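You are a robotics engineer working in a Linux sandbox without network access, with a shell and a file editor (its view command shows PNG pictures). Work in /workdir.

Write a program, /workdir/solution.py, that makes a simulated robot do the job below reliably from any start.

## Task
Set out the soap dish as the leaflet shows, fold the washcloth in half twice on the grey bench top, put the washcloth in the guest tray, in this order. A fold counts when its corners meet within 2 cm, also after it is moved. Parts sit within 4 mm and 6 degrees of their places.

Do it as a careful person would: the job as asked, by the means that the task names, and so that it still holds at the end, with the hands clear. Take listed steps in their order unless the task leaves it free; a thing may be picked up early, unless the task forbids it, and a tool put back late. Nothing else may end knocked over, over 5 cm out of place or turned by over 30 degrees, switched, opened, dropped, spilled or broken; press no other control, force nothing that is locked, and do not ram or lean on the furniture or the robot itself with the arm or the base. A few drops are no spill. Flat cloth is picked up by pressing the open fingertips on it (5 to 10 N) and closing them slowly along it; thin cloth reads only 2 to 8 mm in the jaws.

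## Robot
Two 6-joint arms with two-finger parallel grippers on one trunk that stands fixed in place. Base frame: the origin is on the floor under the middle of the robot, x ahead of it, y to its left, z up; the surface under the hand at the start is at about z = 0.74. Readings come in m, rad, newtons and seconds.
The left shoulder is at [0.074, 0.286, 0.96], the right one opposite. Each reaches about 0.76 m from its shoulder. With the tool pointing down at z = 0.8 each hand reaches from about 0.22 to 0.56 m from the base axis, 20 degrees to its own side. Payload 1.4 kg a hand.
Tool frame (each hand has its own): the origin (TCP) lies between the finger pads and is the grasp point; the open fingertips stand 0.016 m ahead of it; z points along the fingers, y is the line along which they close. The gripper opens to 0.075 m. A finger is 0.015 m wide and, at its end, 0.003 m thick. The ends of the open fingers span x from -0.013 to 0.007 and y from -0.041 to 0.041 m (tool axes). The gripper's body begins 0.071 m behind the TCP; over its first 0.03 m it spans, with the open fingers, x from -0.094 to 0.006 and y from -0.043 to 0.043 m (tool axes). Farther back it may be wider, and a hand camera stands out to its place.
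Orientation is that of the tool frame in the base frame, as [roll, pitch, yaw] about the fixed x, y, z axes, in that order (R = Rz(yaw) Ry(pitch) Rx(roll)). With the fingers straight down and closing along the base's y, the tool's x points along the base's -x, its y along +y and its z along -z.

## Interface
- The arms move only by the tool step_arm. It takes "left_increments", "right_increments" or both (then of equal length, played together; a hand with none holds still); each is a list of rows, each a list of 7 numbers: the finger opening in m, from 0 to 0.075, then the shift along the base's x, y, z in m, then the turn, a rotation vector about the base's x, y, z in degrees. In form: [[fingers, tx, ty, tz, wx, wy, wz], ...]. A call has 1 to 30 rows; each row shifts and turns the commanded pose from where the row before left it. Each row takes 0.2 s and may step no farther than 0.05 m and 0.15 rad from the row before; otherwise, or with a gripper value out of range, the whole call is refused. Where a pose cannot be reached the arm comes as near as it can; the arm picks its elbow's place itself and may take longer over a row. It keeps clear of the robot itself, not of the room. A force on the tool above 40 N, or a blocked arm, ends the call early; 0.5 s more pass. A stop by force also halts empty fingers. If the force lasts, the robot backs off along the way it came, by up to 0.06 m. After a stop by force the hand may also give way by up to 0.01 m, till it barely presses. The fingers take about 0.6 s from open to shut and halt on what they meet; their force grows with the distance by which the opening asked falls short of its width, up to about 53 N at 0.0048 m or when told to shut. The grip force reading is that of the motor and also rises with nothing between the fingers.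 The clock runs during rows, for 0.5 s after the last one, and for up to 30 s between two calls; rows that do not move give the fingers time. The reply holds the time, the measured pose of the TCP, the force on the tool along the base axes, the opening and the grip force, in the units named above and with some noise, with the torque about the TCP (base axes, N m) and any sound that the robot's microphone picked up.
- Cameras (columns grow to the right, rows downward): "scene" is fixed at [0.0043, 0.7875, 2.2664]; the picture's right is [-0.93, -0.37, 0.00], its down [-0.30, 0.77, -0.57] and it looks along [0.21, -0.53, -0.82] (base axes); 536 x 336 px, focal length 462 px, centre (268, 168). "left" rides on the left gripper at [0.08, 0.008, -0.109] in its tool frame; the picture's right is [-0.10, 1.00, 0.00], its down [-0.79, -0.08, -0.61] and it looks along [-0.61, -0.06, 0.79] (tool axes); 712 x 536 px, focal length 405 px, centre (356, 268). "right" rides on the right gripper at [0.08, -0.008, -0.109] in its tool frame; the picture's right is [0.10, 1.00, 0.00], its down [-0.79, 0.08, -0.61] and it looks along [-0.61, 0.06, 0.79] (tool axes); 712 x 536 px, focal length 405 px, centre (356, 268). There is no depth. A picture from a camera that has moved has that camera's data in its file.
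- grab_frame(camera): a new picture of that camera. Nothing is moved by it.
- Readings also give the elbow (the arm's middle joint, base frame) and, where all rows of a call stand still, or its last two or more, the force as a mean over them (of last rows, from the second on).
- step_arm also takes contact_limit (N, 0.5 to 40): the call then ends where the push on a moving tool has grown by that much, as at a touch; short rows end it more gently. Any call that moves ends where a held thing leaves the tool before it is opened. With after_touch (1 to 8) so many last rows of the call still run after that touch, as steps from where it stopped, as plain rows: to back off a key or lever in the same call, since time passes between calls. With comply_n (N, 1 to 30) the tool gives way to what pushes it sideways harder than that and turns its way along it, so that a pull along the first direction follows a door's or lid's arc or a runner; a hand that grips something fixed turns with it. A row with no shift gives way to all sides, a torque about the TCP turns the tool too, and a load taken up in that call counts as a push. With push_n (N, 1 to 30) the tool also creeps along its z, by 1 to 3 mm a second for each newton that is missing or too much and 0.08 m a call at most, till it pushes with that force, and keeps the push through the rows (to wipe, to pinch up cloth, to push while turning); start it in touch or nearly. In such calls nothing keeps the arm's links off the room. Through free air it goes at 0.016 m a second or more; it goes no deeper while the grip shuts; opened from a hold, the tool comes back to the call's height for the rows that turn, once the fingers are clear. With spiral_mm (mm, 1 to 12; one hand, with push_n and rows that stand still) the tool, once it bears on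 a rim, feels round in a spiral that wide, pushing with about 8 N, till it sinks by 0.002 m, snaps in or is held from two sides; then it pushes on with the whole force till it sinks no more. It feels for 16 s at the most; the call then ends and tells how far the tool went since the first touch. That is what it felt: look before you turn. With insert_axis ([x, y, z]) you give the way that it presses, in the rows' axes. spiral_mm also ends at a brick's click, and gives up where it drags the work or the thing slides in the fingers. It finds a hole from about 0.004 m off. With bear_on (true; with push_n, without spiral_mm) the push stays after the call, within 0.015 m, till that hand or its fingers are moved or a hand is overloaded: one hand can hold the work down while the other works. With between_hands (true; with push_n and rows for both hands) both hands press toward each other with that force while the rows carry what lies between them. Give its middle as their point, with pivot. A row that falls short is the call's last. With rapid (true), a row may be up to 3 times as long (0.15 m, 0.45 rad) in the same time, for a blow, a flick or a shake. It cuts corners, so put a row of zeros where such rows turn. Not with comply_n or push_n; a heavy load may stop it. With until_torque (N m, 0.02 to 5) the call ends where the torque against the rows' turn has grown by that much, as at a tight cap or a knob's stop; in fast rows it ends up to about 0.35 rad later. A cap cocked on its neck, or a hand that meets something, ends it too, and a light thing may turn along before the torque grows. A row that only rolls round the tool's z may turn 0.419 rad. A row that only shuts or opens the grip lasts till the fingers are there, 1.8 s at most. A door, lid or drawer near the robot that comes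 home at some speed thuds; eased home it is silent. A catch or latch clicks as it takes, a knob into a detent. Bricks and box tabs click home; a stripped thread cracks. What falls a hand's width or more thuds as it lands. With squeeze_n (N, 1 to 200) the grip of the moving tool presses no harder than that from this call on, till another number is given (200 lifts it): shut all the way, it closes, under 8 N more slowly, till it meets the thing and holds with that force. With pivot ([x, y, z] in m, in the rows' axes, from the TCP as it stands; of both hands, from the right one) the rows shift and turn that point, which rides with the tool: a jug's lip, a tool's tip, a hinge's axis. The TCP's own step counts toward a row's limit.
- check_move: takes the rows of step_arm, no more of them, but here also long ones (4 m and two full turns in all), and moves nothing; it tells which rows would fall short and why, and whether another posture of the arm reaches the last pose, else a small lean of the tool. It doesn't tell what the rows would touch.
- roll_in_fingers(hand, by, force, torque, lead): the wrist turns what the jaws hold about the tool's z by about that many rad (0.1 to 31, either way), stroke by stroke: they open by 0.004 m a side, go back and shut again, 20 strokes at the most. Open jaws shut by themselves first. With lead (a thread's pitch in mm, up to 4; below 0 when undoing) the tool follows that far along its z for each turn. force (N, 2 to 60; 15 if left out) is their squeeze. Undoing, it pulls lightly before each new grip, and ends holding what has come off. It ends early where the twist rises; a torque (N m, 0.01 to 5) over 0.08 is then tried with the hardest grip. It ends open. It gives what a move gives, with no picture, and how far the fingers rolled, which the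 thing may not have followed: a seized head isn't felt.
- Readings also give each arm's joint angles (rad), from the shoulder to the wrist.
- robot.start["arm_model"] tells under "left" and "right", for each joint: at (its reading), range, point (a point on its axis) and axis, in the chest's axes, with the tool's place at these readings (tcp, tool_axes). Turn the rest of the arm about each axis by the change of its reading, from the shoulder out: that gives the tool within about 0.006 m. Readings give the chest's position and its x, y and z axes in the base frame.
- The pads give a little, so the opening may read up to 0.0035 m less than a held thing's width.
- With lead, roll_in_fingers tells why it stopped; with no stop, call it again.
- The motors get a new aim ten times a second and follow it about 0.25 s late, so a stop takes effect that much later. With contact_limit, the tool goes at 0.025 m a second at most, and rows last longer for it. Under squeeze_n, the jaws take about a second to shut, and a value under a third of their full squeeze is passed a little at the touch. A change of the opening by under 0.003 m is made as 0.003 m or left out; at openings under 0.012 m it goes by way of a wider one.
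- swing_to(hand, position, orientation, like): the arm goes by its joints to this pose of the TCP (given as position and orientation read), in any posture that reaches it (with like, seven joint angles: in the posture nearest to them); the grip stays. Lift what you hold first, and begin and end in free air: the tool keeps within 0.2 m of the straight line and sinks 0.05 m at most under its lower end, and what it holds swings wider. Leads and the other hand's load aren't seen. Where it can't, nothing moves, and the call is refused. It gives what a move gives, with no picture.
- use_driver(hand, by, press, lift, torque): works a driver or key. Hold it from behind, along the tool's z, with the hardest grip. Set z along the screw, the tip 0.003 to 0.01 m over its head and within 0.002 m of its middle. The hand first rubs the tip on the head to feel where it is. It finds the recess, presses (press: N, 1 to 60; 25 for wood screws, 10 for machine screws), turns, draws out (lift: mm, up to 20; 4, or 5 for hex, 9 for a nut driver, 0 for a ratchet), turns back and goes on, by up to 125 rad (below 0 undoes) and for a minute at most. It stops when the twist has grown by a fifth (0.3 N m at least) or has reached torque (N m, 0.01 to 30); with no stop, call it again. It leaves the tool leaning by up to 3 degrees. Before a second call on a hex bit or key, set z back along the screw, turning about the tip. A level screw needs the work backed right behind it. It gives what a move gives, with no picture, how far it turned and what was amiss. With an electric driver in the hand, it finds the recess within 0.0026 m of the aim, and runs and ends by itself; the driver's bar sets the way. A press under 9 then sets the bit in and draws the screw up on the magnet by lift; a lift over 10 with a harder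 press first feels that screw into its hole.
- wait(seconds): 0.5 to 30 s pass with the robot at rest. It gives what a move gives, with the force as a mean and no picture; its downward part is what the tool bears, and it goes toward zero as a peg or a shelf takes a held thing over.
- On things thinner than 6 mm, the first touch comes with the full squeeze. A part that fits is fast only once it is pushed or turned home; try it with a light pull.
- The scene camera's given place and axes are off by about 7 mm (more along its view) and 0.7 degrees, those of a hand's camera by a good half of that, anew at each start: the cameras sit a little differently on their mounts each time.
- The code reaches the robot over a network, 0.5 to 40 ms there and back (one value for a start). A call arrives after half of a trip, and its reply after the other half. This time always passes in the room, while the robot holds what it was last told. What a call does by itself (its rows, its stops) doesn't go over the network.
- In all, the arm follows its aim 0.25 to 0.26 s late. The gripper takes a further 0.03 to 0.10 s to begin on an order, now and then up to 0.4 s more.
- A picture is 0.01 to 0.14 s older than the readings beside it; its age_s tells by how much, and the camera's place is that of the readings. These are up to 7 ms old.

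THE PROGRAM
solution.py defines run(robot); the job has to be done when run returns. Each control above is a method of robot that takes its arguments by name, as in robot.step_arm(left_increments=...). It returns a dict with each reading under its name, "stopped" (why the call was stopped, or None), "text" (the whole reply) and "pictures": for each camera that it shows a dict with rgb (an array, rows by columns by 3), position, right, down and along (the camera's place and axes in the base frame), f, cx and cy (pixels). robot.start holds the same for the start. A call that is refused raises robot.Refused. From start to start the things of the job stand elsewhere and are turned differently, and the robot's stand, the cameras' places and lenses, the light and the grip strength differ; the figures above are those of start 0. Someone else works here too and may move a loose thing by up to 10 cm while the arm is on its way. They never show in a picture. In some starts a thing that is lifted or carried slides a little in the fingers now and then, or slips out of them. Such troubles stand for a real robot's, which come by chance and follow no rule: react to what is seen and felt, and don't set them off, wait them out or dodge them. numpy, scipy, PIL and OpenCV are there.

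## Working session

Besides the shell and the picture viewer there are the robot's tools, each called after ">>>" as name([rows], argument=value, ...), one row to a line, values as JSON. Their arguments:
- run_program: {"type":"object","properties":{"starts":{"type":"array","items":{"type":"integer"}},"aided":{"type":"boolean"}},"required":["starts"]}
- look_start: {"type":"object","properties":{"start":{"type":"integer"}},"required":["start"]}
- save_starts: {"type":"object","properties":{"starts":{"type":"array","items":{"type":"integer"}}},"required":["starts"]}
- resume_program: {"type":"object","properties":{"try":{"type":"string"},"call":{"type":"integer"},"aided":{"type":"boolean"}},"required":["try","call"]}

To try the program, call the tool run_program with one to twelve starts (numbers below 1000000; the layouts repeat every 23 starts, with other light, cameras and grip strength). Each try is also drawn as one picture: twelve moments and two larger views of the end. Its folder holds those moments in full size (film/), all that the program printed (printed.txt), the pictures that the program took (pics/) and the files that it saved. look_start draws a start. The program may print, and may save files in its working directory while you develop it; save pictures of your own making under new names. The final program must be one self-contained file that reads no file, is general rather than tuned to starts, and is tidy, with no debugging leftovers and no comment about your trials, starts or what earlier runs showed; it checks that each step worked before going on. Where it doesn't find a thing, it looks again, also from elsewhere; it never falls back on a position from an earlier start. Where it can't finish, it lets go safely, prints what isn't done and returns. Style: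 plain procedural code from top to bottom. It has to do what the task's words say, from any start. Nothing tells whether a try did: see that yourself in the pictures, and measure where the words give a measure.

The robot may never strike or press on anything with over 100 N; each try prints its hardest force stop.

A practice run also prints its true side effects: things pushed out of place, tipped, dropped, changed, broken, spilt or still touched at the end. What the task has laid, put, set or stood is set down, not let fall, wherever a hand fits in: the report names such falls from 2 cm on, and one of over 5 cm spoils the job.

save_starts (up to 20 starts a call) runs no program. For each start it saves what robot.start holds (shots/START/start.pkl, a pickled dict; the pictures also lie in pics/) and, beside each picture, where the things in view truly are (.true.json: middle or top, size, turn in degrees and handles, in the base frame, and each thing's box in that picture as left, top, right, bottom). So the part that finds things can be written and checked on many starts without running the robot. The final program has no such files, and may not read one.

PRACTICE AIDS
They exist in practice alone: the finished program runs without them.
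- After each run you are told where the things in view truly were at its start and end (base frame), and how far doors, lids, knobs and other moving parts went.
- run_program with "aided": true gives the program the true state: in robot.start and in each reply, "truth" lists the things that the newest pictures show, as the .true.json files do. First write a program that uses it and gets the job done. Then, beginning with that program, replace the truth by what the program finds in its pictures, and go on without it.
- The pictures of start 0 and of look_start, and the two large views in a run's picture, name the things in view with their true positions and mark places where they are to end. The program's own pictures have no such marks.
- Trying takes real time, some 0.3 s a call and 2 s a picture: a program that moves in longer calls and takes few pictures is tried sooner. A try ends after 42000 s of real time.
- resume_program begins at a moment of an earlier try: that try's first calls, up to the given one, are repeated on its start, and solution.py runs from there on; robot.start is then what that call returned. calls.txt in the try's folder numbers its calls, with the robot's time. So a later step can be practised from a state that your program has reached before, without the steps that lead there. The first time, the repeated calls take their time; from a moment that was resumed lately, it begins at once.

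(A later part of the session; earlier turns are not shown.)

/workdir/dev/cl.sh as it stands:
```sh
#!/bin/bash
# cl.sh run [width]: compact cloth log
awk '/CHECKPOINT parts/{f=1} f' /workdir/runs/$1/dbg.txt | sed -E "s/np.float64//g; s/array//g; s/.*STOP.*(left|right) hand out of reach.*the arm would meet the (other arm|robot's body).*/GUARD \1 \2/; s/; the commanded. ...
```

```bash
cd /workdir && for s in 3 9; do echo "== $s"; dev/cl.sh 018_start$s 200 | awk '/CHECKPOINT flat/{f=1} f' | grep -v "corner left\|corner right\|box near" | head -60; done
```

```text
== 3
[321] CHECKPOINT flat call 321 cpu 36.454
[327] fold 1 at ['(0.457 0.130 0.740 | 89.5)', '(0.457 -0.103 0.740 | -91.7)']
[328] over l: along 0.9 across -0.9 z 10.6 tilt 0.09 yaw 0.0 w 45.4 | r: along 0.4 across -1.1 z 9.5 tilt 0.09 yaw 0.1 w 44.6 | 
[331] pressed l: along 0.7 across -0.4 z 4.3 tilt 0.20 yaw 0.1 w 45.4 | r: along 0.8 across -1.2 z 4.6 tilt 0.25 yaw -0.2 w 44.6 | 
[332] closed l: along -1.9 across -0.3 z 3.8 tilt -0.19 yaw 0.4 w 4.7 | r: along -1.8 across 0.2 z 4.6 tilt -0.31 yaw -0.4 w 5.2 | 
[333] CLOTH pinched [[572, 156, 3], [576, -121, 3], [334, -119, 3], [329, 156, 3]] d03 243 d12 242 d01 277 d23 275 d02 364 d13 371 open 0.900 top 0.016 w [0.004, 0.005] t 532.200
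[335] pinched 
[338] CLOTH hanging [[522, 158, 11], [548, -116, 9], [524, -112, 4], [516, 160, 5]] d03 9 d12 25 d01 275 d23 272 d02 270 d13 278 open 0.120 top 0.141 w [0.004, 0.004] t 537.300
[338] hanging ['(0.534 0.138 0.873 | 83.9)', '(0.533 -0.097 0.874 | -84.0)']
[340] CLOTH draped [[453, 162, 6], [457, -114, 10], [453, -112, 4], [446, 165, 3]] d03 8 d12 7 d01 276 d23 277 d02 274 d13 279 open 0.500 top 0.025 w [0.004, 0.004] t 542.000
[340] draped l: along -1.5 across -0.3 z -0.2 tilt 0.06 yaw -0.3 w 4.3 | r: along 1.8 across 0.5 z 0.7 tilt -0.18 yaw 0.0 w 4.6 | 
[350] BOX half (0.393 0.022 0.740 | 0.6) size [139. 282.] stray 4 gaps [1. 4. 6. 1.] corners [[322, -119], [464, -117], [461, 166], [325, 161]]
[351] CLOTH half [[453, 162, 6], [457, -114, 10], [453, -112, 4], [446, 165, 3]] d03 8 d12 7 d01 276 d23 277 d02 274 d13 279 open 0.520 top 0.027 w [0.0, 0.0] t 568.600
[352] CHECKPOINT half call 352 cpu 37.891
[359] fold 2 at left (0.390 0.020 0.740 | 180.0)
[363] over l: along 0.9 across 1.1 z 12.7 tilt 0.05 yaw 0.2 w 69.9 | 
[366] pressed l: along -0.1 across -1.0 z 5.2 tilt 0.05 yaw -0.1 w 69.9 | 
[367] STOP stopped in row 13 (left hand): the held thing left the tool
[368] pressed l: along -0.5 across -0.6 z 6.3 tilt -0.18 yaw 0.0 w 69.3 | 
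[369] closed l: along -0.8 across -0.7 z 6.1 tilt -0.17 yaw -0.1 w 8.8 | 
[370] CLOTH pinched [[449, 136, 6], [446, -99, 9], [442, -96, 3], [442, 139, 3]] d03 8 d12 8 d01 235 d23 235 d02 232 d13 238 open 0.410 top 0.039 w [0.008, 0.0] t 606.600
[371] pinched 
[374] CLOTH hanging [[522, -47, 18], [486, -43, 3], [491, -23, 3], [500, -12, 3]] d03 44 d12 21 d01 39 d23 14 d02 42 d13 34 open 0.110 top 0.141 w [0.008, 0.0] t 613.600
[374] hanging ['(0.520 0.020 0.859 | 85.8)']
[376] CLOTH draped [[440, -41, 7], [424, -41, 3], [445, -20, 3], [454, -20, 3]] d03 26 d12 30 d01 16 d23 9 d02 22 d13 37 open 0.260 top 0.045 w [0.008, 0.0] t 617.800
[376] draped l: along -3.0 across 0.8 z 1.6 tilt 0.01 yaw -0.2 w 8.5 | 
[385] BOX quarter (0.375 0.023 0.740 | 2.4) size [149. 142.] stray 5 gaps [4. 5. 6. 2.] corners [[304, -53], [448, -43], [452, 101], [298, 88]]
[386] CLOTH quarter [[440, -41, 7], [425, -41, 3], [445, -20, 3], [454, -20, 3]] d03 26 d12 29 d01 16 d23 9 d02 22 d13 36 open 0.280 top 0.033 w [0.0, 0.0] t 638.000
[395] CHECKPOINT quarter call 395 cpu 39.697
      3 GUARD right robot's body
[404] carry at (0.315 0.016 0.757 | -81.1) 
[409] over r: along -0.1 across 1.1 z 8.7 tilt 0.07 yaw 0.0 w 49.7 | 
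[411] pressed r: along -1.1 across 2.5 z 4.2 tilt -0.87 yaw 0.2 w 49.4 | 
[412] closed r: along -1.1 across 4.5 z -2.9 tilt -0.44 yaw 0.5 w 7.8 | 
[413] CLOTH pinched [[430, -44, 9], [419, -43, 3], [439, -23, 3], [447, -24, 3]] d03 27 d12 28 d01 13 d23 8 d02 24 d13 34 open 0.270 top 0.034 w [0.0, 0.007] t 690.900
[414] pinched 
[417] CLOTH hanging [[545, -23, 7], [505, -23, 10], [510, -6, 6], [515, -4, 3]] d03 36 d12 18 d01 40 d23 6 d02 39 d13 23 open 0.110 top 0.151 w [0.0, 0.007] t 697.300
[417] hanging ['(0.536 0.017 0.877 | -85.9)']
[419] CLOTH draped [[447, -62, 14], [423, -41, 2], [454, -42, 3], [462, -49, 3]] d03 23 d12 31 d01 34 d23 11 d02 24 d13 40 open 0.270 top 0.039 w [0.0, 0.007] t 702.400
[419] draped r: along -6.2 across 1.2 z 4.3 tilt -1.60 yaw -0.3 w 7.2 | 
[429] BOX moved (0.395 0.012 0.740 | -7.5) size [149. 142.] stray 6 gaps [1. 6. 6. 3.] corners [[312, -48], [458, -69], [481, 76], [331, 89]]
[430] CLOTH moved [[448, -62, 14], [424, -41, 2], [455, -42, 3], [462, -49, 3]] d03 22 d12 31 d01 34 d23 10 d02 24 d13 39 open 0.280 top 0.032 w [0.0, 0.0] t 727.800
[436] carry at (0.335 0.014 0.740 | -97.8) 
[438] over r: along -0.3 across 1.1 z 17.3 tilt -0.02 yaw 0.0 w 40.0 | 
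[441] pressed r: along 0.1 across 0.7 z 10.9 tilt -0.41 yaw 0.3 w 40.0 | 
[442] closed r: along -7.7 across 1.9 z 10.4 tilt -2.44 yaw 0.2 w 8.5 | 
[443] CLOTH pinched [[438, -61, 9], [427, -50, 3], [450, -41, 3], [457, -48, 3]] d03 24 d12 25 d01 17 d23 10 d02 24 d13 30 open 0.260 top 0.036 w [0.0, 0.008] t 746.000
[444] pinched 
[449] fits tray right [(0.51, 229)]
[452] CLOTH hanging [[595, -305, 20], [553, -307, 30], [575, -299, 7], [580, -292, 3]] d03 26 d12 33 d01 43 d23 9 d02 25 d13 41 open 0.120 top 0.143 w [0.0, 0.007] t 757.500
[452] hanging ['(0.560 -0.255 0.867 | -72.8)']
[454] CLOTH draped [[518, -328, 15], [508, -327, 8], [524, -316, 8], [530, -309, 8]] d03 24 d12 19 d01 12 d23 9 d02 15 d13 28 open 0.250 top 0.044 w [0.0, 0.007] t 761.600
[454] draped r: along -1.9 across 2.6 z 2.4 tilt -0.46 yaw 0.9 w 7.5 | 
[459] BOX tray (0.447 -0.290 0.740 | -164.0) (0.446 -0.275 0.740 | -168.5) size [147. 146.] stray 5 gaps [2. 5. 3. 6.] corners [[506, -189], [359, -219], [390, -363], [530, -332]]
[461] CLOTH tray [[522, -327, 15], [511, -326, 8], [528, -314, 8], [534, -307, 8]] d03 24 d12 21 d01 13 d23 9 d02 16 d13 30 open 0.280 top 0.041 w [0.0, 0.0] t 775.900
== 9
[464] CHECKPOINT flat call 464 cpu 49.918
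[470] fold 1 at ['(0.445 0.275 0.740 | 90.8)', '(0.448 0.039 0.740 | -91.0)']
[474] over l: along -0.6 across -0.6 z 9.2 tilt -0.10 yaw 0.2 w 70.1 | r: along -0.5 across -0.6 z 8.5 tilt -0.26 yaw 0.0 w 70.1 | 
[477] pressed l: along -1.4 across -0.5 z 6.2 tilt -0.22 yaw 0.0 w 70.1 | r: along -2.6 across 2.9 z 3.8 tilt -0.23 yaw -0.1 w 69.8 | 
[478] closed l: along 0.3 across -0.4 z 6.0 tilt 0.24 yaw 0.0 w 4.6 | r: along -2.3 across 3.4 z 3.3 tilt -0.10 yaw -0.1 w 4.3 | 
[479] CLOTH pinched [[555, 306, 3], [565, 29, 3], [349, 25, 3], [340, 299, 5]] d03 215 d12 216 d01 277 d23 274 d02 348 d13 351 open 0.820 top 0.029 w [0.004, 0.004] t 724.000
[481] pinched 
[484] CLOTH unpinched [[590, 301, 3], [598, 34, 3], [339, 29, 3], [330, 296, 5]] d03 260 d12 259 d01 267 d23 267 d02 370 d13 375 open 0.940 top 0.017 w [0.069, 0.069] t 729.200
[490] fold 1 at ['(0.460 0.277 0.740 | 89.6)', '(0.463 0.047 0.740 | -89.2)']
[493] over l: along 1.0 across 0.7 z 10.9 tilt 0.14 yaw -0.1 w 69.8 | r: along -0.1 across -0.2 z 9.8 tilt 0.00 yaw 0.3 w 69.6 | 
[496] pressed l: along -0.4 across 0.4 z 6.4 tilt 0.12 yaw -0.1 w 69.8 | r: along 0.9 across 1.0 z 4.1 tilt -0.07 yaw 0.3 w 69.6 | 
[497] closed l: along 0.1 across 0.4 z 6.0 tilt 0.24 yaw -0.0 w 4.3 | r: along 3.1 across 1.0 z 4.2 tilt 0.17 yaw -0.1 w 6.0 | 
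[498] CLOTH pinched [[570, 304, 3], [573, 27, 3], [359, 27, 3], [356, 302, 5]] d03 214 d12 214 d01 277 d23 275 d02 348 d13 350 open 0.800 top 0.030 w [0.004, 0.006] t 750.300
[500] pinched 
[503] CLOTH hanging [[512, 296, 12], [550, 27, 24], [505, 29, 16], [506, 296, 11]] d03 6 d12 46 d01 272 d23 267 d02 267 d13 273 open 0.110 top 0.153 w [0.004, 0.004] t 754.600
[503] hanging ['(0.516 0.275 0.866 | 89.5)', '(0.511 0.046 0.870 | -85.4)']
[505] CLOTH draped [[438, 303, 3], [449, 26, 7], [438, 29, 4], [423, 306, 3]] d03 15 d12 12 d01 277 d23 277 d02 274 d13 281 open 0.460 top 0.040 w [0.004, 0.004] t 759.300
[505] draped l: along 1.9 across 0.0 z 2.7 tilt 0.48 yaw -0.3 w 4.3 | r: along -5.5 across -0.3 z 4.2 tilt -1.65 yaw 0.5 w 4.3 | 
[515] BOX half (0.372 0.163 0.740 | 1.2) size [138. 280.] stray 4 gaps [2. 2. 5. 4.] corners [[306, 22], [445, 25], [438, 305], [302, 301]]
[516] CLOTH half [[439, 303, 3], [451, 27, 8], [440, 29, 4], [424, 305, 3]] d03 15 d12 12 d01 276 d23 276 d02 274 d13 279 open 0.510 top 0.027 w [0.0, 0.0] t 789.200
[517] CHECKPOINT half call 517 cpu 51.856
[525] fold 2 at left (0.370 0.157 0.740 | -178.7)
[528] over l: along 0.3 across -0.3 z 12.3 tilt -0.13 yaw 0.0 w 50.4 | 
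[530] pressed l: along 0.7 across -1.4 z 7.1 tilt 0.12 yaw -0.1 w 50.2 | 
[531] closed l: along -3.0 across -0.2 z 7.4 tilt -0.79 yaw -0.3 w 8.4 | 
[532] CLOTH pinched [[437, 284, 3], [450, 37, 6], [439, 40, 3], [423, 286, 3]] d03 14 d12 12 d01 247 d23 247 d02 244 d13 250 open 0.440 top 0.037 w [0.008, 0.0] t 814.500
[533] pinched 
[536] CLOTH hanging [[551, 46, 8], [511, 31, 21], [515, 42, 16], [543, 78, 3]] d03 33 d12 13 d01 45 d23 47 d02 37 d13 60 open 0.110 top 0.153 w [0.006, 0.0] t 821.500
[536] hanging ['(0.521 0.096 0.879 | 90.3)']
[538] CLOTH draped [[463, 27, 3], [423, 29, 3], [429, 35, 6], [480, 47, 3]] d03 26 d12 9 d01 40 d23 52 d02 35 d13 60 open 0.270 top 0.039 w [0.006, 0.0] t 825.900
[538] draped l: along 10.1 across -0.0 z 4.2 tilt 1.96 yaw 0.0 w 6.7 | 
[547] BOX quarter (0.389 0.090 0.740 | -1.2) size [154. 141.] stray 8 gaps [4. 11. 3. 2.] corners [[307, 20], [465, 20], [468, 161], [317, 160]]
[548] CLOTH quarter [[465, 25, 3], [424, 28, 3], [430, 35, 6], [482, 46, 3]] d03 27 d12 10 d01 41 d23 53 d02 37 d13 61 open 0.290 top 0.039 w [0.0, 0.0] t 844.500
[557] CHECKPOINT quarter call 557 cpu 53.530
[564] carry at (0.327 0.084 0.757 | -84.7) 
[565] over r: along 0.5 across -0.0 z 10.2 tilt -0.19 yaw -0.1 w 49.7 | 
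[567] pressed r: along 0.3 across 0.4 z 4.9 tilt -0.20 yaw 0.1 w 49.4 | 
[568] closed r: along -0.6 across 1.4 z -1.8 tilt -0.24 yaw 0.3 w 7.2 | 
[569] CLOTH pinched [[453, 20, 3], [418, 26, 3], [425, 33, 6], [473, 40, 3]] d03 28 d12 10 d01 36 d23 49 d02 31 d13 57 open 0.280 top 0.039 w [0.0, 0.007] t 894.800
[570] pinched 
[573] CLOTH hanging [[554, 43, 7], [494, 66, 19], [520, 59, 16], [504, 74, 3]] d03 59 d12 27 d01 65 d23 25 d02 39 d13 20 open 0.130 top 0.157 w [0.0, 0.006] t 901.200
[573] hanging ['(0.519 0.090 0.874 | -84.3)']
[575] CLOTH draped [[455, 16, 8], [421, 25, 3], [437, 36, 5], [442, 69, 3]] d03 55 d12 20 d01 36 d23 33 d02 27 d13 49 open 0.270 top 0.044 w [0.0, 0.006] t 906.100
[575] draped r: along -8.4 across -1.0 z 5.3 tilt -1.78 yaw -0.5 w 6.7 | 
[586] BOX moved (0.389 0.089 0.740 | -7.8) size [160. 143.] stray 7 gaps [3. 10. 4. 4.] corners [[299, 30], [458, 7], [480, 153], [320, 167]]
[587] CLOTH moved [[456, 15, 7], [422, 25, 3], [438, 36, 5], [443, 69, 3]] d03 56 d12 20 d01 36 d23 33 d02 28 d13 49 open 0.300 top 0.032 w [0.0, 0.0] t 931.700
[593] carry at (0.328 0.092 0.751 | -91.5) 
[598] over r: along -1.0 across 1.2 z 11.4 tilt 0.18 yaw -0.0 w 50.2 | 
[600] pressed r: along 0.4 across 1.6 z 4.1 tilt -0.12 yaw 0.3 w 49.9 | 
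[601] closed r: along -1.7 across -0.1 z 1.2 tilt -1.80 yaw 0.4 w 8.6 | 
[602] CLOTH pinched [[444, 13, 6], [413, 24, 3], [429, 34, 3], [442, 69, 3]] d03 56 d12 19 d01 33 d23 37 d02 26 d13 54 open 0.280 top 0.034 w [0.0, 0.008] t 956.200
[603] pinched 
[607] fits tray right [(0.63, 294), (0.55, 294), (0.29, 394)]
[610] CLOTH hanging [[532, -359, 20], [500, -303, 28], [523, -326, 23], [532, -318, 6]] d03 43 d12 33 d01 65 d23 21 d02 34 d13 42 open 0.130 top 0.149 w [0.0, 0.007] t 968.500
[610] hanging ['(0.549 -0.283 0.869 | -116.8)']
[612] CLOTH draped [[466, -323, 8], [433, -299, 9], [461, -299, 8], [507, -311, 8]] d03 43 d12 28 d01 41 d23 48 d02 25 d13 75 open 0.290 top 0.045 w [0.0, 0.007] t 972.500
[612] draped r: along -2.6 across -2.8 z 1.9 tilt -1.13 yaw -0.1 w 7.9 | 
[617] BOX tray (0.445 -0.223 0.740 | -30.5) (0.441 -0.238 0.740 | -37.5) size [162. 141.] stray 11 gaps [45. 10. 5. 9.] corners [[322, -259], [473, -330], [538, -245], [431, -122]]
[619] CLOTH tray [[465, -324, 8], [433, -299, 9], [462, -300, 8], [507, -313, 8]] d03 43 d12 29 d01 41 d23 47 d02 24 d13 75 open 0.310 top 0.037 w [0.0, 0.0] t 986.100
```

```bash
cd /workdir && for s in 10 11 18; do echo "== $s"; dev/cl.sh 018_start$s 170 | awk '/CHECKPOINT half/{f=1} /CHECKPOINT quarter/{f=0} f' | grep -v "corner left\|corner right\|box near\|pinched $" | head -60; done; cat dev/pick.py; ls runs/018_start3/pics | tail -30 | tr '\n' ' '
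```

```text
== 10
[370] CHECKPOINT half call 370 cpu 37.601
[377] fold 2 at left (0.377 0.016 0.740 | 178.1)
[382] over l: along 1.3 across -1.0 z 14.2 tilt 0.17 yaw 0.1 w 60.3 | 
[384] pressed l: along 2.3 across -2.0 z 12.5 tilt 0.56 yaw 0.1 w 60.3 | 
[385] STOP stopped in row 3 (left hand): the held thing left the tool
[386] pressed l: along 2.2 across -1.2 z 13.2 tilt 0.56 yaw 0.0 w 59.7 | 
[387] STOP stopped in row 8 (left hand): the held thing left the tool
[388] pressed l: along 2.0 across -0.8 z 13.5 tilt 0.44 yaw -0.0 w 59.4 | 
[389] closed l: along 1.5 across -0.5 z 13.0 tilt 0.33 yaw -0.0 w 7.5 | 
[390] CLOTH pinched [[443, 139, 7], [422, -110, 10], [421, -109, 4], [437, 141, 3]] d03 7 d12 6 d01 250 d23 251 d02 249 d13 252 open 0.420 top 0.039 w [0.007, 0.0] t 614.
[394] CLOTH hanging [[541, -44, 8], [455, -18, 5], [461, -10, 3], [537, 20, 3]] d03 64 d12 10 d01 90 d23 82 d02 87 d13 90 open 0.130 top 0.140 w [0.006, 0.0] t 621.700
[394] hanging ['(0.521 0.021 0.865 | 86.3)']
[396] CLOTH draped [[455, -34, 15], [416, 2, 3], [441, 2, 3], [475, -2, 16]] d03 38 d12 25 d01 54 d23 37 d02 40 d13 61 open 0.260 top 0.045 w [0.006, 0.0] t 626.100
[396] draped l: along 1.9 across -0.2 z 5.3 tilt 0.47 yaw 0.3 w 6.9 | 
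[405] BOX quarter (0.390 0.028 0.740 | 12.8) size [146. 148.] stray 13 gaps [10. 18. 10. 5.] corners [[328, -63], [480, -25], [441, 119], [311, 83]]
[406] CLOTH quarter [[456, -35, 16], [416, 2, 3], [441, 1, 3], [475, -2, 16]] d03 38 d12 25 d01 56 d23 37 d02 41 d13 61 open 0.280 top 0.030 w [0.0, 0.0] t 644.900
== 11
[445] CHECKPOINT half call 445 cpu 39.618
[452] fold 2 at left (0.379 0.015 0.740 | 177.1)
[454] over l: along 0.2 across 0.1 z 13.4 tilt -0.05 yaw 0.1 w 40.0 | 
[457] pressed l: along 0.1 across 0.2 z 7.4 tilt -0.06 yaw -0.1 w 40.0 | 
[458] STOP stopped in row 6 (left hand): the held thing left the tool
[459] pressed l: along -1.0 across 1.2 z 8.1 tilt -0.24 yaw -0.2 w 39.4 | 
[460] STOP stopped in row 6 (left hand): the held thing left the tool
[461] pressed l: along -0.8 across 2.0 z 8.1 tilt -0.35 yaw -0.1 w 39.1 | 
[462] closed l: along -1.1 across 2.5 z 7.7 tilt -0.46 yaw 0.0 w 6.5 | 
[463] CLOTH pinched [[451, 142, 7], [436, -121, 7], [445, -115, 3], [441, 153, 3]] d03 15 d12 12 d01 263 d23 268 d02 257 d13 274 open 0.470 top 0.031 w [0.006, 0.0] t 703
[467] CLOTH hanging [[554, -14, 4], [503, -33, 3], [514, -35, 3], [552, 18, 3]] d03 32 d12 11 d01 54 d23 65 d02 45 d13 71 open 0.130 top 0.143 w [0.004, 0.0] t 710.600
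[467] hanging ['(0.530 0.023 0.874 | 86.1)']
[469] CLOTH draped [[459, -30, 4], [409, -39, 3], [422, -39, 3], [486, 30, 3]] d03 66 d12 13 d01 51 d23 94 d02 38 d13 103 open 0.270 top 0.040 w [0.004, 0.0] t 715.200
[469] draped l: along 2.3 across 1.2 z 3.3 tilt 0.68 yaw -0.4 w 4.0 | 
[478] BOX quarter (0.391 0.030 0.740 | 7.2) size [143. 145.] stray 14 gaps [10. 1. 19. 0.] corners [[329, -60], [451, -24], [470, 123], [314, 84]]
[479] CLOTH quarter [[462, -30, 3], [409, -39, 3], [422, -39, 3], [486, 30, 3]] d03 65 d12 13 d01 54 d23 94 d02 41 d13 103 open 0.270 top 0.039 w [0.0, 0.0] t 734.100
== 18
[875] CHECKPOINT half call 875 cpu 85.439
[882] fold 2 at left (0.383 0.054 0.740 | -178.2)
[887] over l: along -0.0 across -1.4 z 12.4 tilt 0.05 yaw -0.1 w 40.0 | 
[890] pressed l: along 0.6 across -2.1 z 6.4 tilt 0.16 yaw -0.2 w 40.0 | 
[891] closed l: along -0.2 across -1.7 z 6.2 tilt -0.00 yaw -0.2 w 7.6 | 
[892] CLOTH pinched [[447, 185, 7], [453, -73, 10], [455, -71, 3], [434, 190, 3]] d03 14 d12 8 d01 258 d23 262 d02 256 d13 264 open 0.460 top 0.033 w [0.007, 0.0] t 1370.
[896] CLOTH hanging [[542, -34, 9], [501, -21, 4], [509, 17, 3], [579, 3, 3]] d03 53 d12 39 d01 43 d23 71 d02 61 d13 82 open 0.120 top 0.148 w [0.004, 0.0] t 1377.700
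[896] hanging ['(0.526 0.021 0.877 | 85.6)']
[898] CLOTH draped [[462, -43, 3], [447, -36, 3], [482, 3, 3], [488, -3, 7]] d03 48 d12 52 d01 17 d23 9 d02 50 d13 53 open 0.280 top 0.039 w [0.003, 0.0] t 1382.200
[898] draped l: along 1.1 across 0.3 z 1.9 tilt -0.22 yaw 0.1 w 3.6 | 
[907] BOX quarter (0.390 0.025 0.740 | 4.7) size [154. 145.] stray 12 gaps [11. 11. 3. 5.] corners [[318, -61], [466, -33], [467, 105], [310, 92]]
[908] CLOTH quarter [[463, -44, 3], [447, -36, 3], [482, 3, 3], [488, -3, 8]] d03 48 d12 52 d01 18 d23 10 d02 51 d13 53 open 0.290 top 0.039 w [0.0, 0.0] t 1401.400
from lib import *
# usage: pick.py cols scale run:n run:n ...   (n = call number, nearest at or before)
ims=[];lab=[]
for a in sys.argv[3:]:
    run,n=a.split(':'); d=f'/workdir/runs/{run}'
    vs=pickle.load(open(d+'/views.pkl','rb'))[1]
    files=[f for f in sorted(glob.glob(d+'/pics/*.png'),key=lambda f:int(os.path.basename(f).split('_')[0])) if not os.path.basename(f).startswith('000')]
    for m in n.split(','):
        i=max(i for i,v in enumerate(vs) if v['n']<=int(m))
        ims.append(np.clip(cv2.imread(files[i])*1.2,0,255).astype(np.uint8));lab.append(f"{run} {vs[i]['n']} {vs[i]['camera']}")
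mont(ims,int(sys.argv[1]),float(sys.argv[2]),lab,'/workdir/view/m.png')
454_right.json 454_right.png 457_scene.json 457_scene.png 459_scene.json 459_scene.png 465_left.json 465_left.png 469_right.json 469_right.png 470_scene.json 470_scene.png 473_right.json 473_right.png 476_right.json 476_right.png 483_scene.json 483_scene.png 484_right.json 484_right.png 489_right.json 489_right.png 492_scene.json 492_scene.png 494_scene.json 494_scene.png 499_right.json 499_right.png 501_scene.json 501_scene.png 
```

```bash
cd /workdir/dev && python3 pick.py 4 0.62 018_start3:362,371,380,390 018_start9:527,533,542,552 018_start10:381,391,400,410 018_start18:886,893,902,912
```

```text
(no output)
```

View /workdir/view/m.png

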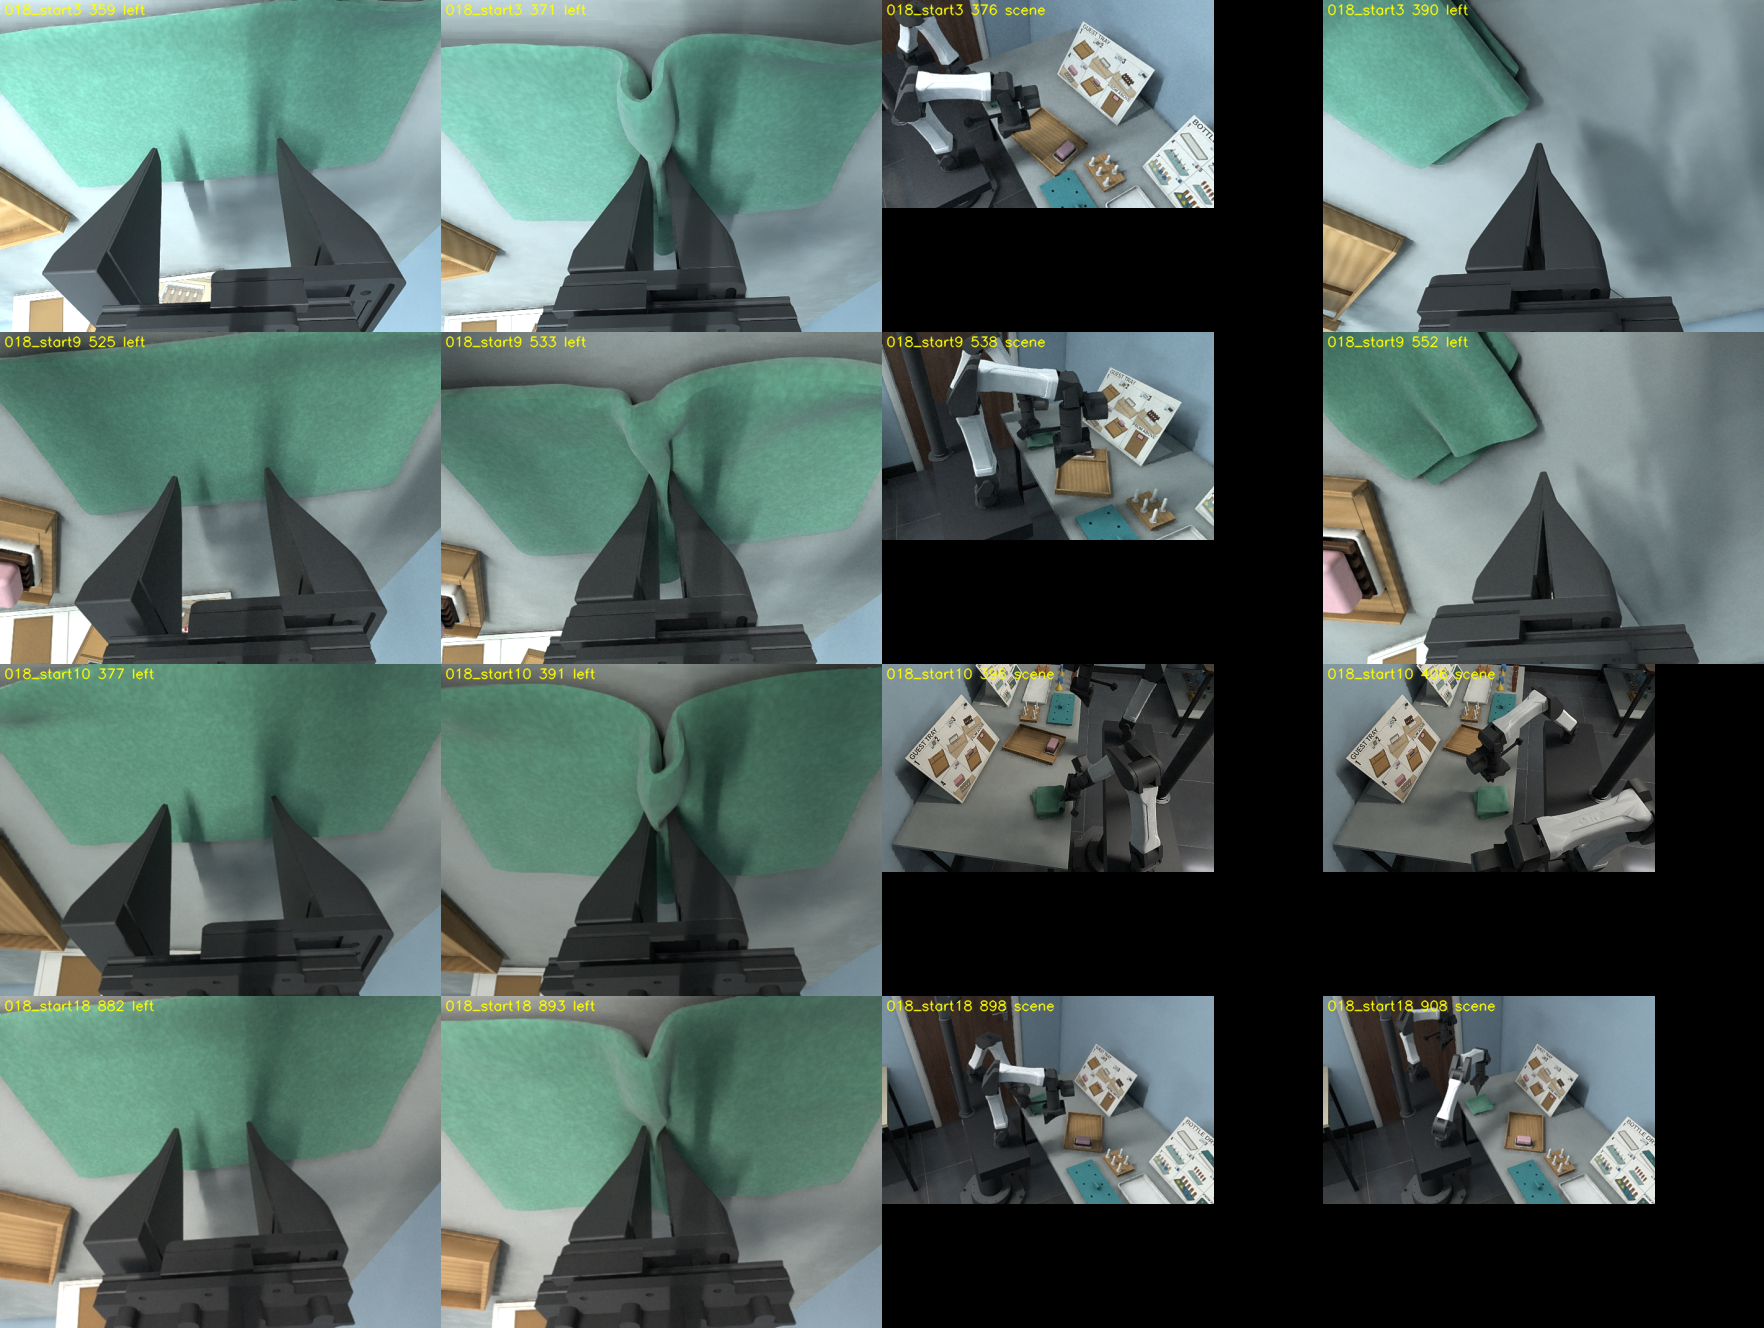

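```bash
cd /workdir/dev && python3 pick.py 4 0.62 018_start3:381,385,394,414 018_start9:543,547,556,570 018_start10:401,405,414,434 018_start11:474,478,483,487
```

```text
(no output)
```

View /workdir/view/m.png

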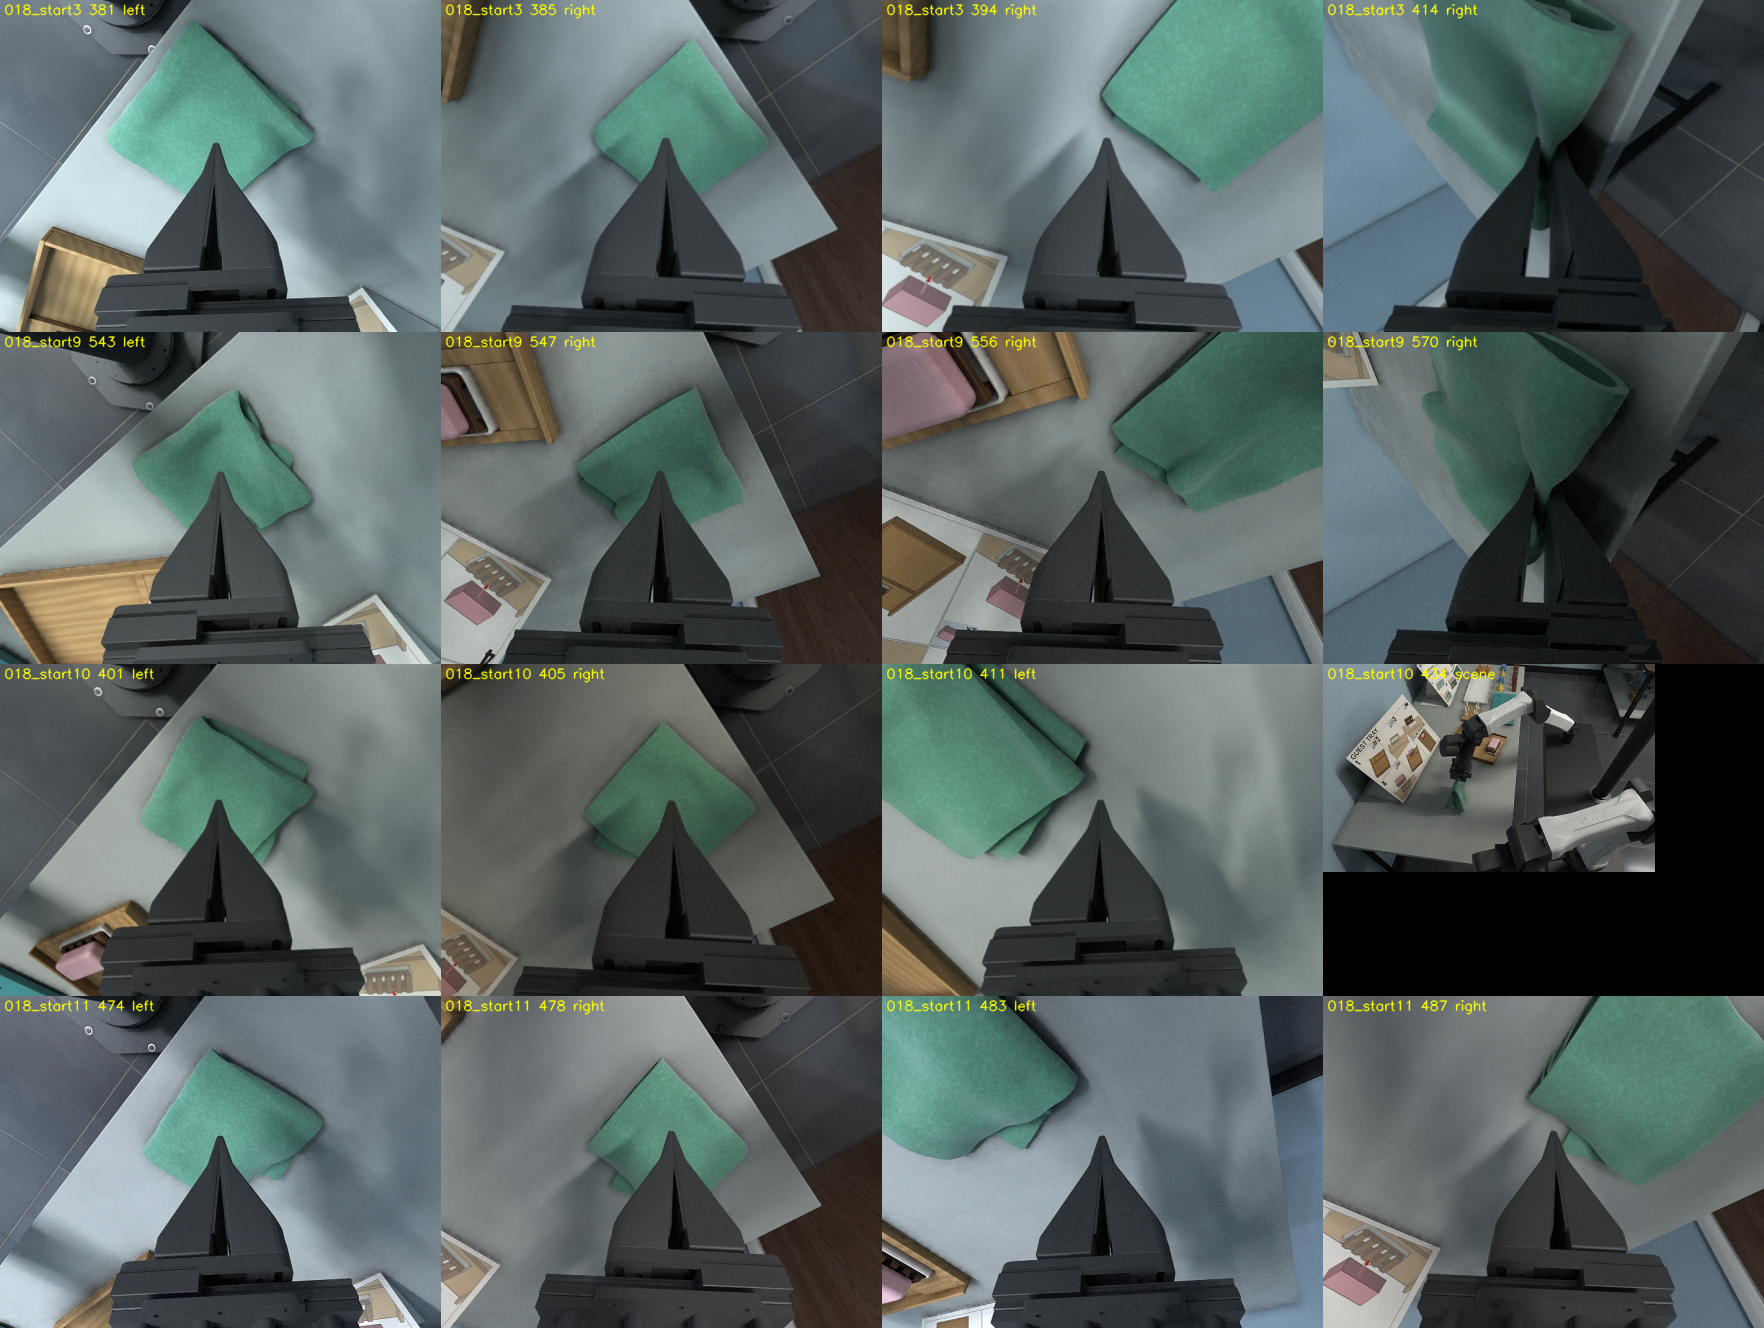

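```bash
cd /workdir && cat dev/e8.py; ls runs | grep 017; head -c 1500 runs/017*/dbg.txt; which gcc cc g++ clang; python3 -c "import numba" 2>&1; python3 -c "import mujoco" 2>&1; for s in 3 9 10 11 18; do dev/cl.sh 018_start$s 150 | grep -E "CLOTH half|fold 1 at|closed l.*\| r" | tail -3; done
```

```text
import re
def probe(hand, poses):
    q = joints_for(hand, poses)[0]
    rows = rows_along(hand, q)
    r = ROBOT['link'].check_move(**{hand + '_increments': rows.tolist()})
    return r['text']
def first_bad(t):
    m = re.search(r'rows? (\d+)', t)
    return t[:0] + (m.group(1) if m else '-')
def run(robot):
    set_up(Proxy(robot)); Z0 = 0.82
    park('left'); n = 0
    for ry in (20, -25, 45):
        right = np.array([0.29, -0.03, Z0]), tool_axes(ry * DEG, 10 * DEG)
        travel('right', right, 0.86)
        for ly in (-125, -80, -35, 0, 45):
            way = unit(np.array([0.115, 0.165, 0]))
            t = probe('left', [(right[0] + d * way, tool_axes(ly * DEG, 10 * DEG)) for d in np.arange(0.27, 0.09, -0.01)])
            dbg('diag', ry, ly, t[:400].replace('\n', ' | '))
    for ry, ly in ((45, -45), (0, 0), (90, -90), (30, 30), (45, 0), (45, 45)):
        right = np.array([0.31, -0.10, Z0]), tool_axes(ry * DEG, 10 * DEG)
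        travel('right', right, 0.86)
        t = probe('left', [(right[0] + d * Y, tool_axes(ly * DEG, 10 * DEG)) for d in np.arange(0.27, 0.09, -0.01)])
        dbg('side', ry, ly, t[:400].replace('\n', ' | '))
    park('left')
    for z in (0.76, 0.9, 1.03):
        for y in (0.1, 0.0, -0.1):
            for ry in (0, 45, 90, -45):
                t = probe('right', [(np.array([x, y, z]), tool_axes(ry * DEG, (10 if z < 1 else 30) * DEG)) for x in np.arange(0.36, 0.17, -0.01)])
                dbg('body', z, y, ry, t[:300].replace('\n', ' | '))
017_start22
[3] diag 20 -125 left hand would fall short: row 14, 15, 16, 17, 18 (row 14: the arm would meet the other arm; short by 0.011 m and 0.0 rad; no clear posture reaches the last pose from here; it does with the tool turned by [-0.506, -0.087, 0.07] rad about the base axes)
[4] diag 20 -80 left hand would fall short: row 14, 15, 16, 17, 18 (row 14: the arm would meet the other arm; short by 0.008 m and 0.0 rad; no clear posture reaches the last pose from here; it does with the tool turned by [-0.087, 0.506, -0.087] rad about the base axes)
[5] diag 20 -35 left hand would fall short: row 15, 16, 17, 18 (row 15: the arm would meet the other arm; short by 0.01 m and 0.0 rad; no clear posture reaches the last pose from here; it does with the tool turned by [-0.209, 0.14, -0.052] rad about the base axes)
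[6] diag 20 0 left hand would fall short: row 16, 17, 18 (row 16: the arm would meet the other arm; short by 0.013 m and 0.0 rad; no clear posture reaches the last pose from here; it does with the tool turned by [-0.262, 0.0, -0.052] rad about the base axes)
[7] diag 20 45 left hand would fall short: row 16, 17, 18 (row 16: the arm would meet the other arm; short by 0.009 m and 0.0 rad; no clear posture reaches the last pose from here; it does with the tool turned by [-0.262, 0.0, -0.035] rad about the base axes)
[9] diag -25 -125 left hand would fall short: row 14, 15, 16, 17, 18 (row 14: the arm would meet the other arm; short by 0.005 m and 0.0 rad; no clear posture reaches the lasTraceback (most recent call last):
  File "<string>", line 1, in <module>
    import numba
ModuleNotFoundError: No module named 'numba'
[327] fold 1 at ['(0.457 0.130 0.740 | 89.5)', '(0.457 -0.103 0.740 | -91.7)']
[332] closed l: along -1.9 across -0.3 z 3.8 tilt -0.19 yaw 0.4 w 4.7 | r: along -1.8 across 0.2 z 4.6 tilt -0.31 yaw -0.4 w 5.2 | 
[351] CLOTH half [[453, 162, 6], [457, -114, 10], [453, -112, 4], [446, 165, 3]] d03 8 d12 7 d01 276 d23 277 d02 274 d13 279 open 0.520 top 0.027 w [0
[490] fold 1 at ['(0.460 0.277 0.740 | 89.6)', '(0.463 0.047 0.740 | -89.2)']
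[497] closed l: along 0.1 across 0.4 z 6.0 tilt 0.24 yaw -0.0 w 4.3 | r: along 3.1 across 1.0 z 4.2 tilt 0.17 yaw -0.1 w 6.0 | 
[516] CLOTH half [[439, 303, 3], [451, 27, 8], [440, 29, 4], [424, 305, 3]] d03 15 d12 12 d01 276 d23 276 d02 274 d13 279 open 0.510 top 0.027 w [0.0,
[341] fold 1 at ['(0.465 0.123 0.740 | 86.1)', '(0.452 -0.110 0.740 | -92.1)']
[350] closed l: along 4.5 across 0.1 z 11.0 tilt 0.91 yaw 0.3 w 7.2 | r: along 1.7 across 1.0 z 3.2 tilt 0.01 yaw 0.4 w 7.5 | 
[369] CLOTH half [[449, 157, 7], [439, -120, 10], [438, -119, 4], [441, 157, 3]] d03 9 d12 6 d01 277 d23 276 d02 276 d13 277 open 0.510 top 0.026 w [0
[417] fold 1 at ['(0.446 0.140 0.740 | 87.5)', '(0.455 -0.089 0.740 | -88.4)']
[425] closed l: along -2.1 across 1.7 z 5.1 tilt -0.31 yaw -0.1 w 4.1 | r: along -3.1 across 0.7 z 3.9 tilt -0.80 yaw -0.2 w 5.0 | 
[444] CLOTH half [[459, 153, 7], [442, -121, 8], [452, -115, 3], [449, 160, 3]] d03 13 d12 13 d01 275 d23 275 d02 268 d13 281 open 0.520 top 0.016 w [
[848] fold 1 at ['(0.443 0.169 0.740 | 90.5)', '(0.441 -0.067 0.740 | -84.0)']
[855] closed l: along 1.9 across 1.0 z 5.6 tilt 0.65 yaw -0.2 w 5.8 | r: along 0.3 across 1.2 z 3.4 tilt -0.49 yaw 0.3 w 5.4 | 
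[874] CLOTH half [[454, 194, 5], [464, -80, 10], [463, -76, 3], [440, 198, 3]] d03 15 d12 8 d01 274 d23 275 d02 270 d13 279 open 0.510 top 0.018 w [0.which: no gcc in (/usr/local/sbin:/usr/local/bin:/usr/sbin:/usr/bin:/sbin:/bin)
which: no cc in (/usr/local/sbin:/usr/local/bin:/usr/sbin:/usr/bin:/sbin:/bin)
which: no g++ in (/usr/local/sbin:/usr/local/bin:/usr/sbin:/usr/bin:/sbin:/bin)
which: no clang in (/usr/local/sbin:/usr/local/bin:/usr/sbin:/usr/bin:/sbin:/bin)
```

```bash
cd /workdir && sed -E 's/ hand would fall short//; s/, [0-9]+//g; s/; no clear.*//; s/the arm would meet//' runs/017*/dbg.txt | cut -c1-100 | awk '{printf "%s | ", $0} NR%2==0{print ""}' | head -40
```

```text
[3] diag 20 -125 left: row 14 (row 14:  the other arm; short by 0.011 m and 0.0 rad | [4] diag 20 -80 left: row 14 (row 14:  the other arm; short by 0.008 m and 0.0 rad | 
[5] diag 20 -35 left: row 15 (row 15:  the other arm; short by 0.01 m and 0.0 rad | [6] diag 20 0 left: row 16 (row 16:  the other arm; short by 0.013 m and 0.0 rad | 
[7] diag 20 45 left: row 16 (row 16:  the other arm; short by 0.009 m and 0.0 rad | [9] diag -25 -125 left: row 14 (row 14:  the other arm; short by 0.005 m and 0.0 rad | 
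[10] diag -25 -80 left: row 15 (row 15:  the other arm; short by 0.008 m and 0.0 rad | [11] diag -25 -35 left: row 16 (row 16:  the other arm; short by 0.008 m and 0.0 rad | 
[12] diag -25 0 left: row 17 (row 17:  the other arm; short by 0.012 m and 0.0 rad | [13] diag -25 45 left: row 17 (row 17:  the other arm; short by 0.011 m and 0.0 rad | 
[15] diag 45 -125 left: row 14 (row 14:  the other arm; short by 0.011 m and 0.0 rad | [16] diag 45 -80 left: row 14 (row 14:  the other arm; short by 0.008 m and 0.0 rad | 
[17] diag 45 -35 left: row 15 (row 15:  the other arm; short by 0.01 m and 0.0 rad | [18] diag 45 0 left: row 15 (row 15:  the other arm; short by 0.004 m and 0.0 rad | 
[19] diag 45 45 left: row 16 (row 16:  the other arm; short by 0.01 m and 0.0 rad | [21] side 45 -45 left: row 11 (row 11:  the other arm; short by 0.007 m and 0.0 rad | 
[23] side 0 0 left: row 13 (row 13:  the other arm; short by 0.011 m and 0.0 rad | [25] side 90 -90 left: row 10 (row 10:  the other arm; short by 0.008 m and 0.0 rad | 
[27] side 30 30 left: row 13 (row 13:  the other arm; short by 0.01 m and 0.0 rad | [29] side 45 0 left: row 11 (row 11:  the other arm; short by 0.004 m and 0.0 rad | 
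[31] side 45 45 left: row 12 (row 12:  the other arm; short by 0.006 m and 0.0 rad | [32] body 0.7600 0.1000 0 right: row 19 (row 19:  the robot's body; short by 0.007 m and 0.0 rad | 
[33] body 0.7600 0.1000 45 right: row 16 (row 16:  the robot's body; short by 0.013 m and 0.0 rad | [34] body 0.7600 0.1000 90 right: row 15 (row 15:  the robot's body; short by 0.006 m and 0.0 rad | 
[35] body 0.7600 0.1000 -45 right: row 16 (row 16:  the robot's body; short by 0.011 m and 0.0 rad | [36] body 0.7600 0.0000 0 right: row 19 (row 19:  the robot's body; short by 0.007 m and 0.0 rad | 
[37] body 0.7600 0.0000 45 right: row 16 (row 16:  the robot's body; short by 0.012 m and 0.0 rad | [38] body 0.7600 0.0000 90 right: row 15 (row 15:  the robot's body; short by 0.006 m and 0.0 rad | 
[39] body 0.7600 0.0000 -45 right: row 16 (row 16:  the robot's body; short by 0.011 m and 0.0 rad | [40] body 0.7600 -0.1000 0 right: row 19 (row 19:  the robot's body; short by 0.007 m and 0.0 rad | 
[41] body 0.7600 -0.1000 45 right: row 16 (row 16:  the robot's body; short by 0.013 m and 0.0 rad | [42] body 0.7600 -0.1000 90 right: row 15 (row 15:  the robot's body; short by 0.006 m and 0.0 rad | 
[43] body 0.7600 -0.1000 -45 right: row 16 (row 16:  the robot's body; short by 0.011 m and 0.0 rad | [44] body 0.9000 0.1000 0 every row is in reach | 
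[45] body 0.9000 0.1000 45 every row is in reach | [46] body 0.9000 0.1000 90 every row is in reach | 
[47] body 0.9000 0.1000 -45 every row is in reach | [48] body 0.9000 0.0000 0 every row is in reach | 
[49] body 0.9000 0.0000 45 every row is in reach | [50] body 0.9000 0.0000 90 every row is in reach | 
[51] body 0.9000 0.0000 -45 every row is in reach | [52] body 0.9000 -0.1000 0 every row is in reach | 
[53] body 0.9000 -0.1000 45 every row is in reach | [54] body 0.9000 -0.1000 90 every row is in reach | 
[55] body 0.9000 -0.1000 -45 every row is in reach | [56] body 1.0300 0.1000 0 every row is in reach | 
[57] body 1.0300 0.1000 45 every row is in reach | [58] body 1.0300 0.1000 90 every row is in reach | 
[59] body 1.0300 0.1000 -45 right: row 18 (row 18:  the other arm; short by 0.004 m and 0.0 rad | [60] body 1.0300 0.0000 0 every row is in reach | 
[61] body 1.0300 0.0000 45 every row is in reach | [62] body 1.0300 0.0000 90 every row is in reach | 
[63] body 1.0300 0.0000 -45 every row is in reach | [64] body 1.0300 -0.1000 0 every row is in reach | 
[65] body 1.0300 -0.1000 45 every row is in reach | [66] body 1.0300 -0.1000 90 every row is in reach | 
[67] body 1.0300 -0.1000 -45 every row is in reach | 
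```

```bash
cd /workdir && python3 - <<'E'
import cv2, numpy as np, glob
# enlarge the other hand as seen by a hand camera / scene to see the finger shape
fs=sorted(glob.glob('runs/018_start3/film/*'))
print(fs[:20])
E
```

```text
['runs/018_start3/film/00_0s.png', 'runs/018_start3/film/01_47s.png', 'runs/018_start3/film/02_87s.png', 'runs/018_start3/film/03_161s.png', 'runs/018_start3/film/04_254s.png', 'runs/018_start3/film/05_363s.png', 'runs/018_start3/film/06_483s.png', 'runs/018_start3/film/07_569s.png', 'runs/018_start3/film/08_618s.png', 'runs/018_start3/film/09_697s.png', 'runs/018_start3/film/10_746s.png', 'runs/018_start3/film/11_776s.png']
```

```bash
cd /workdir && python3 - <<'E'
import cv2, numpy as np, glob
a=cv2.imread('runs/018_start3/film/08_618s.png'); print(a.shape)
fs=sorted(glob.glob('runs/018_start7/film/*')); print(fs)
b=cv2.imread(fs[9]); 
cv2.imwrite('view/m.png', np.hstack([cv2.resize(a,None,fx=1.3,fy=1.3),cv2.resize(b,None,fx=1.3,fy=1.3)]))
E
```

```text
(400, 640, 3)
['runs/018_start7/film/00_0s.png', 'runs/018_start7/film/01_44s.png', 'runs/018_start7/film/02_82s.png', 'runs/018_start7/film/03_159s.png', 'runs/018_start7/film/04_256s.png', 'runs/018_start7/film/05_359s.png', 'runs/018_start7/film/06_552s.png', 'runs/018_start7/film/07_695s.png', 'runs/018_start7/film/08_821s.png', 'runs/018_start7/film/09_924s.png', 'runs/018_start7/film/10_1004s.png', 'runs/018_start7/film/11_1086s.png']
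```

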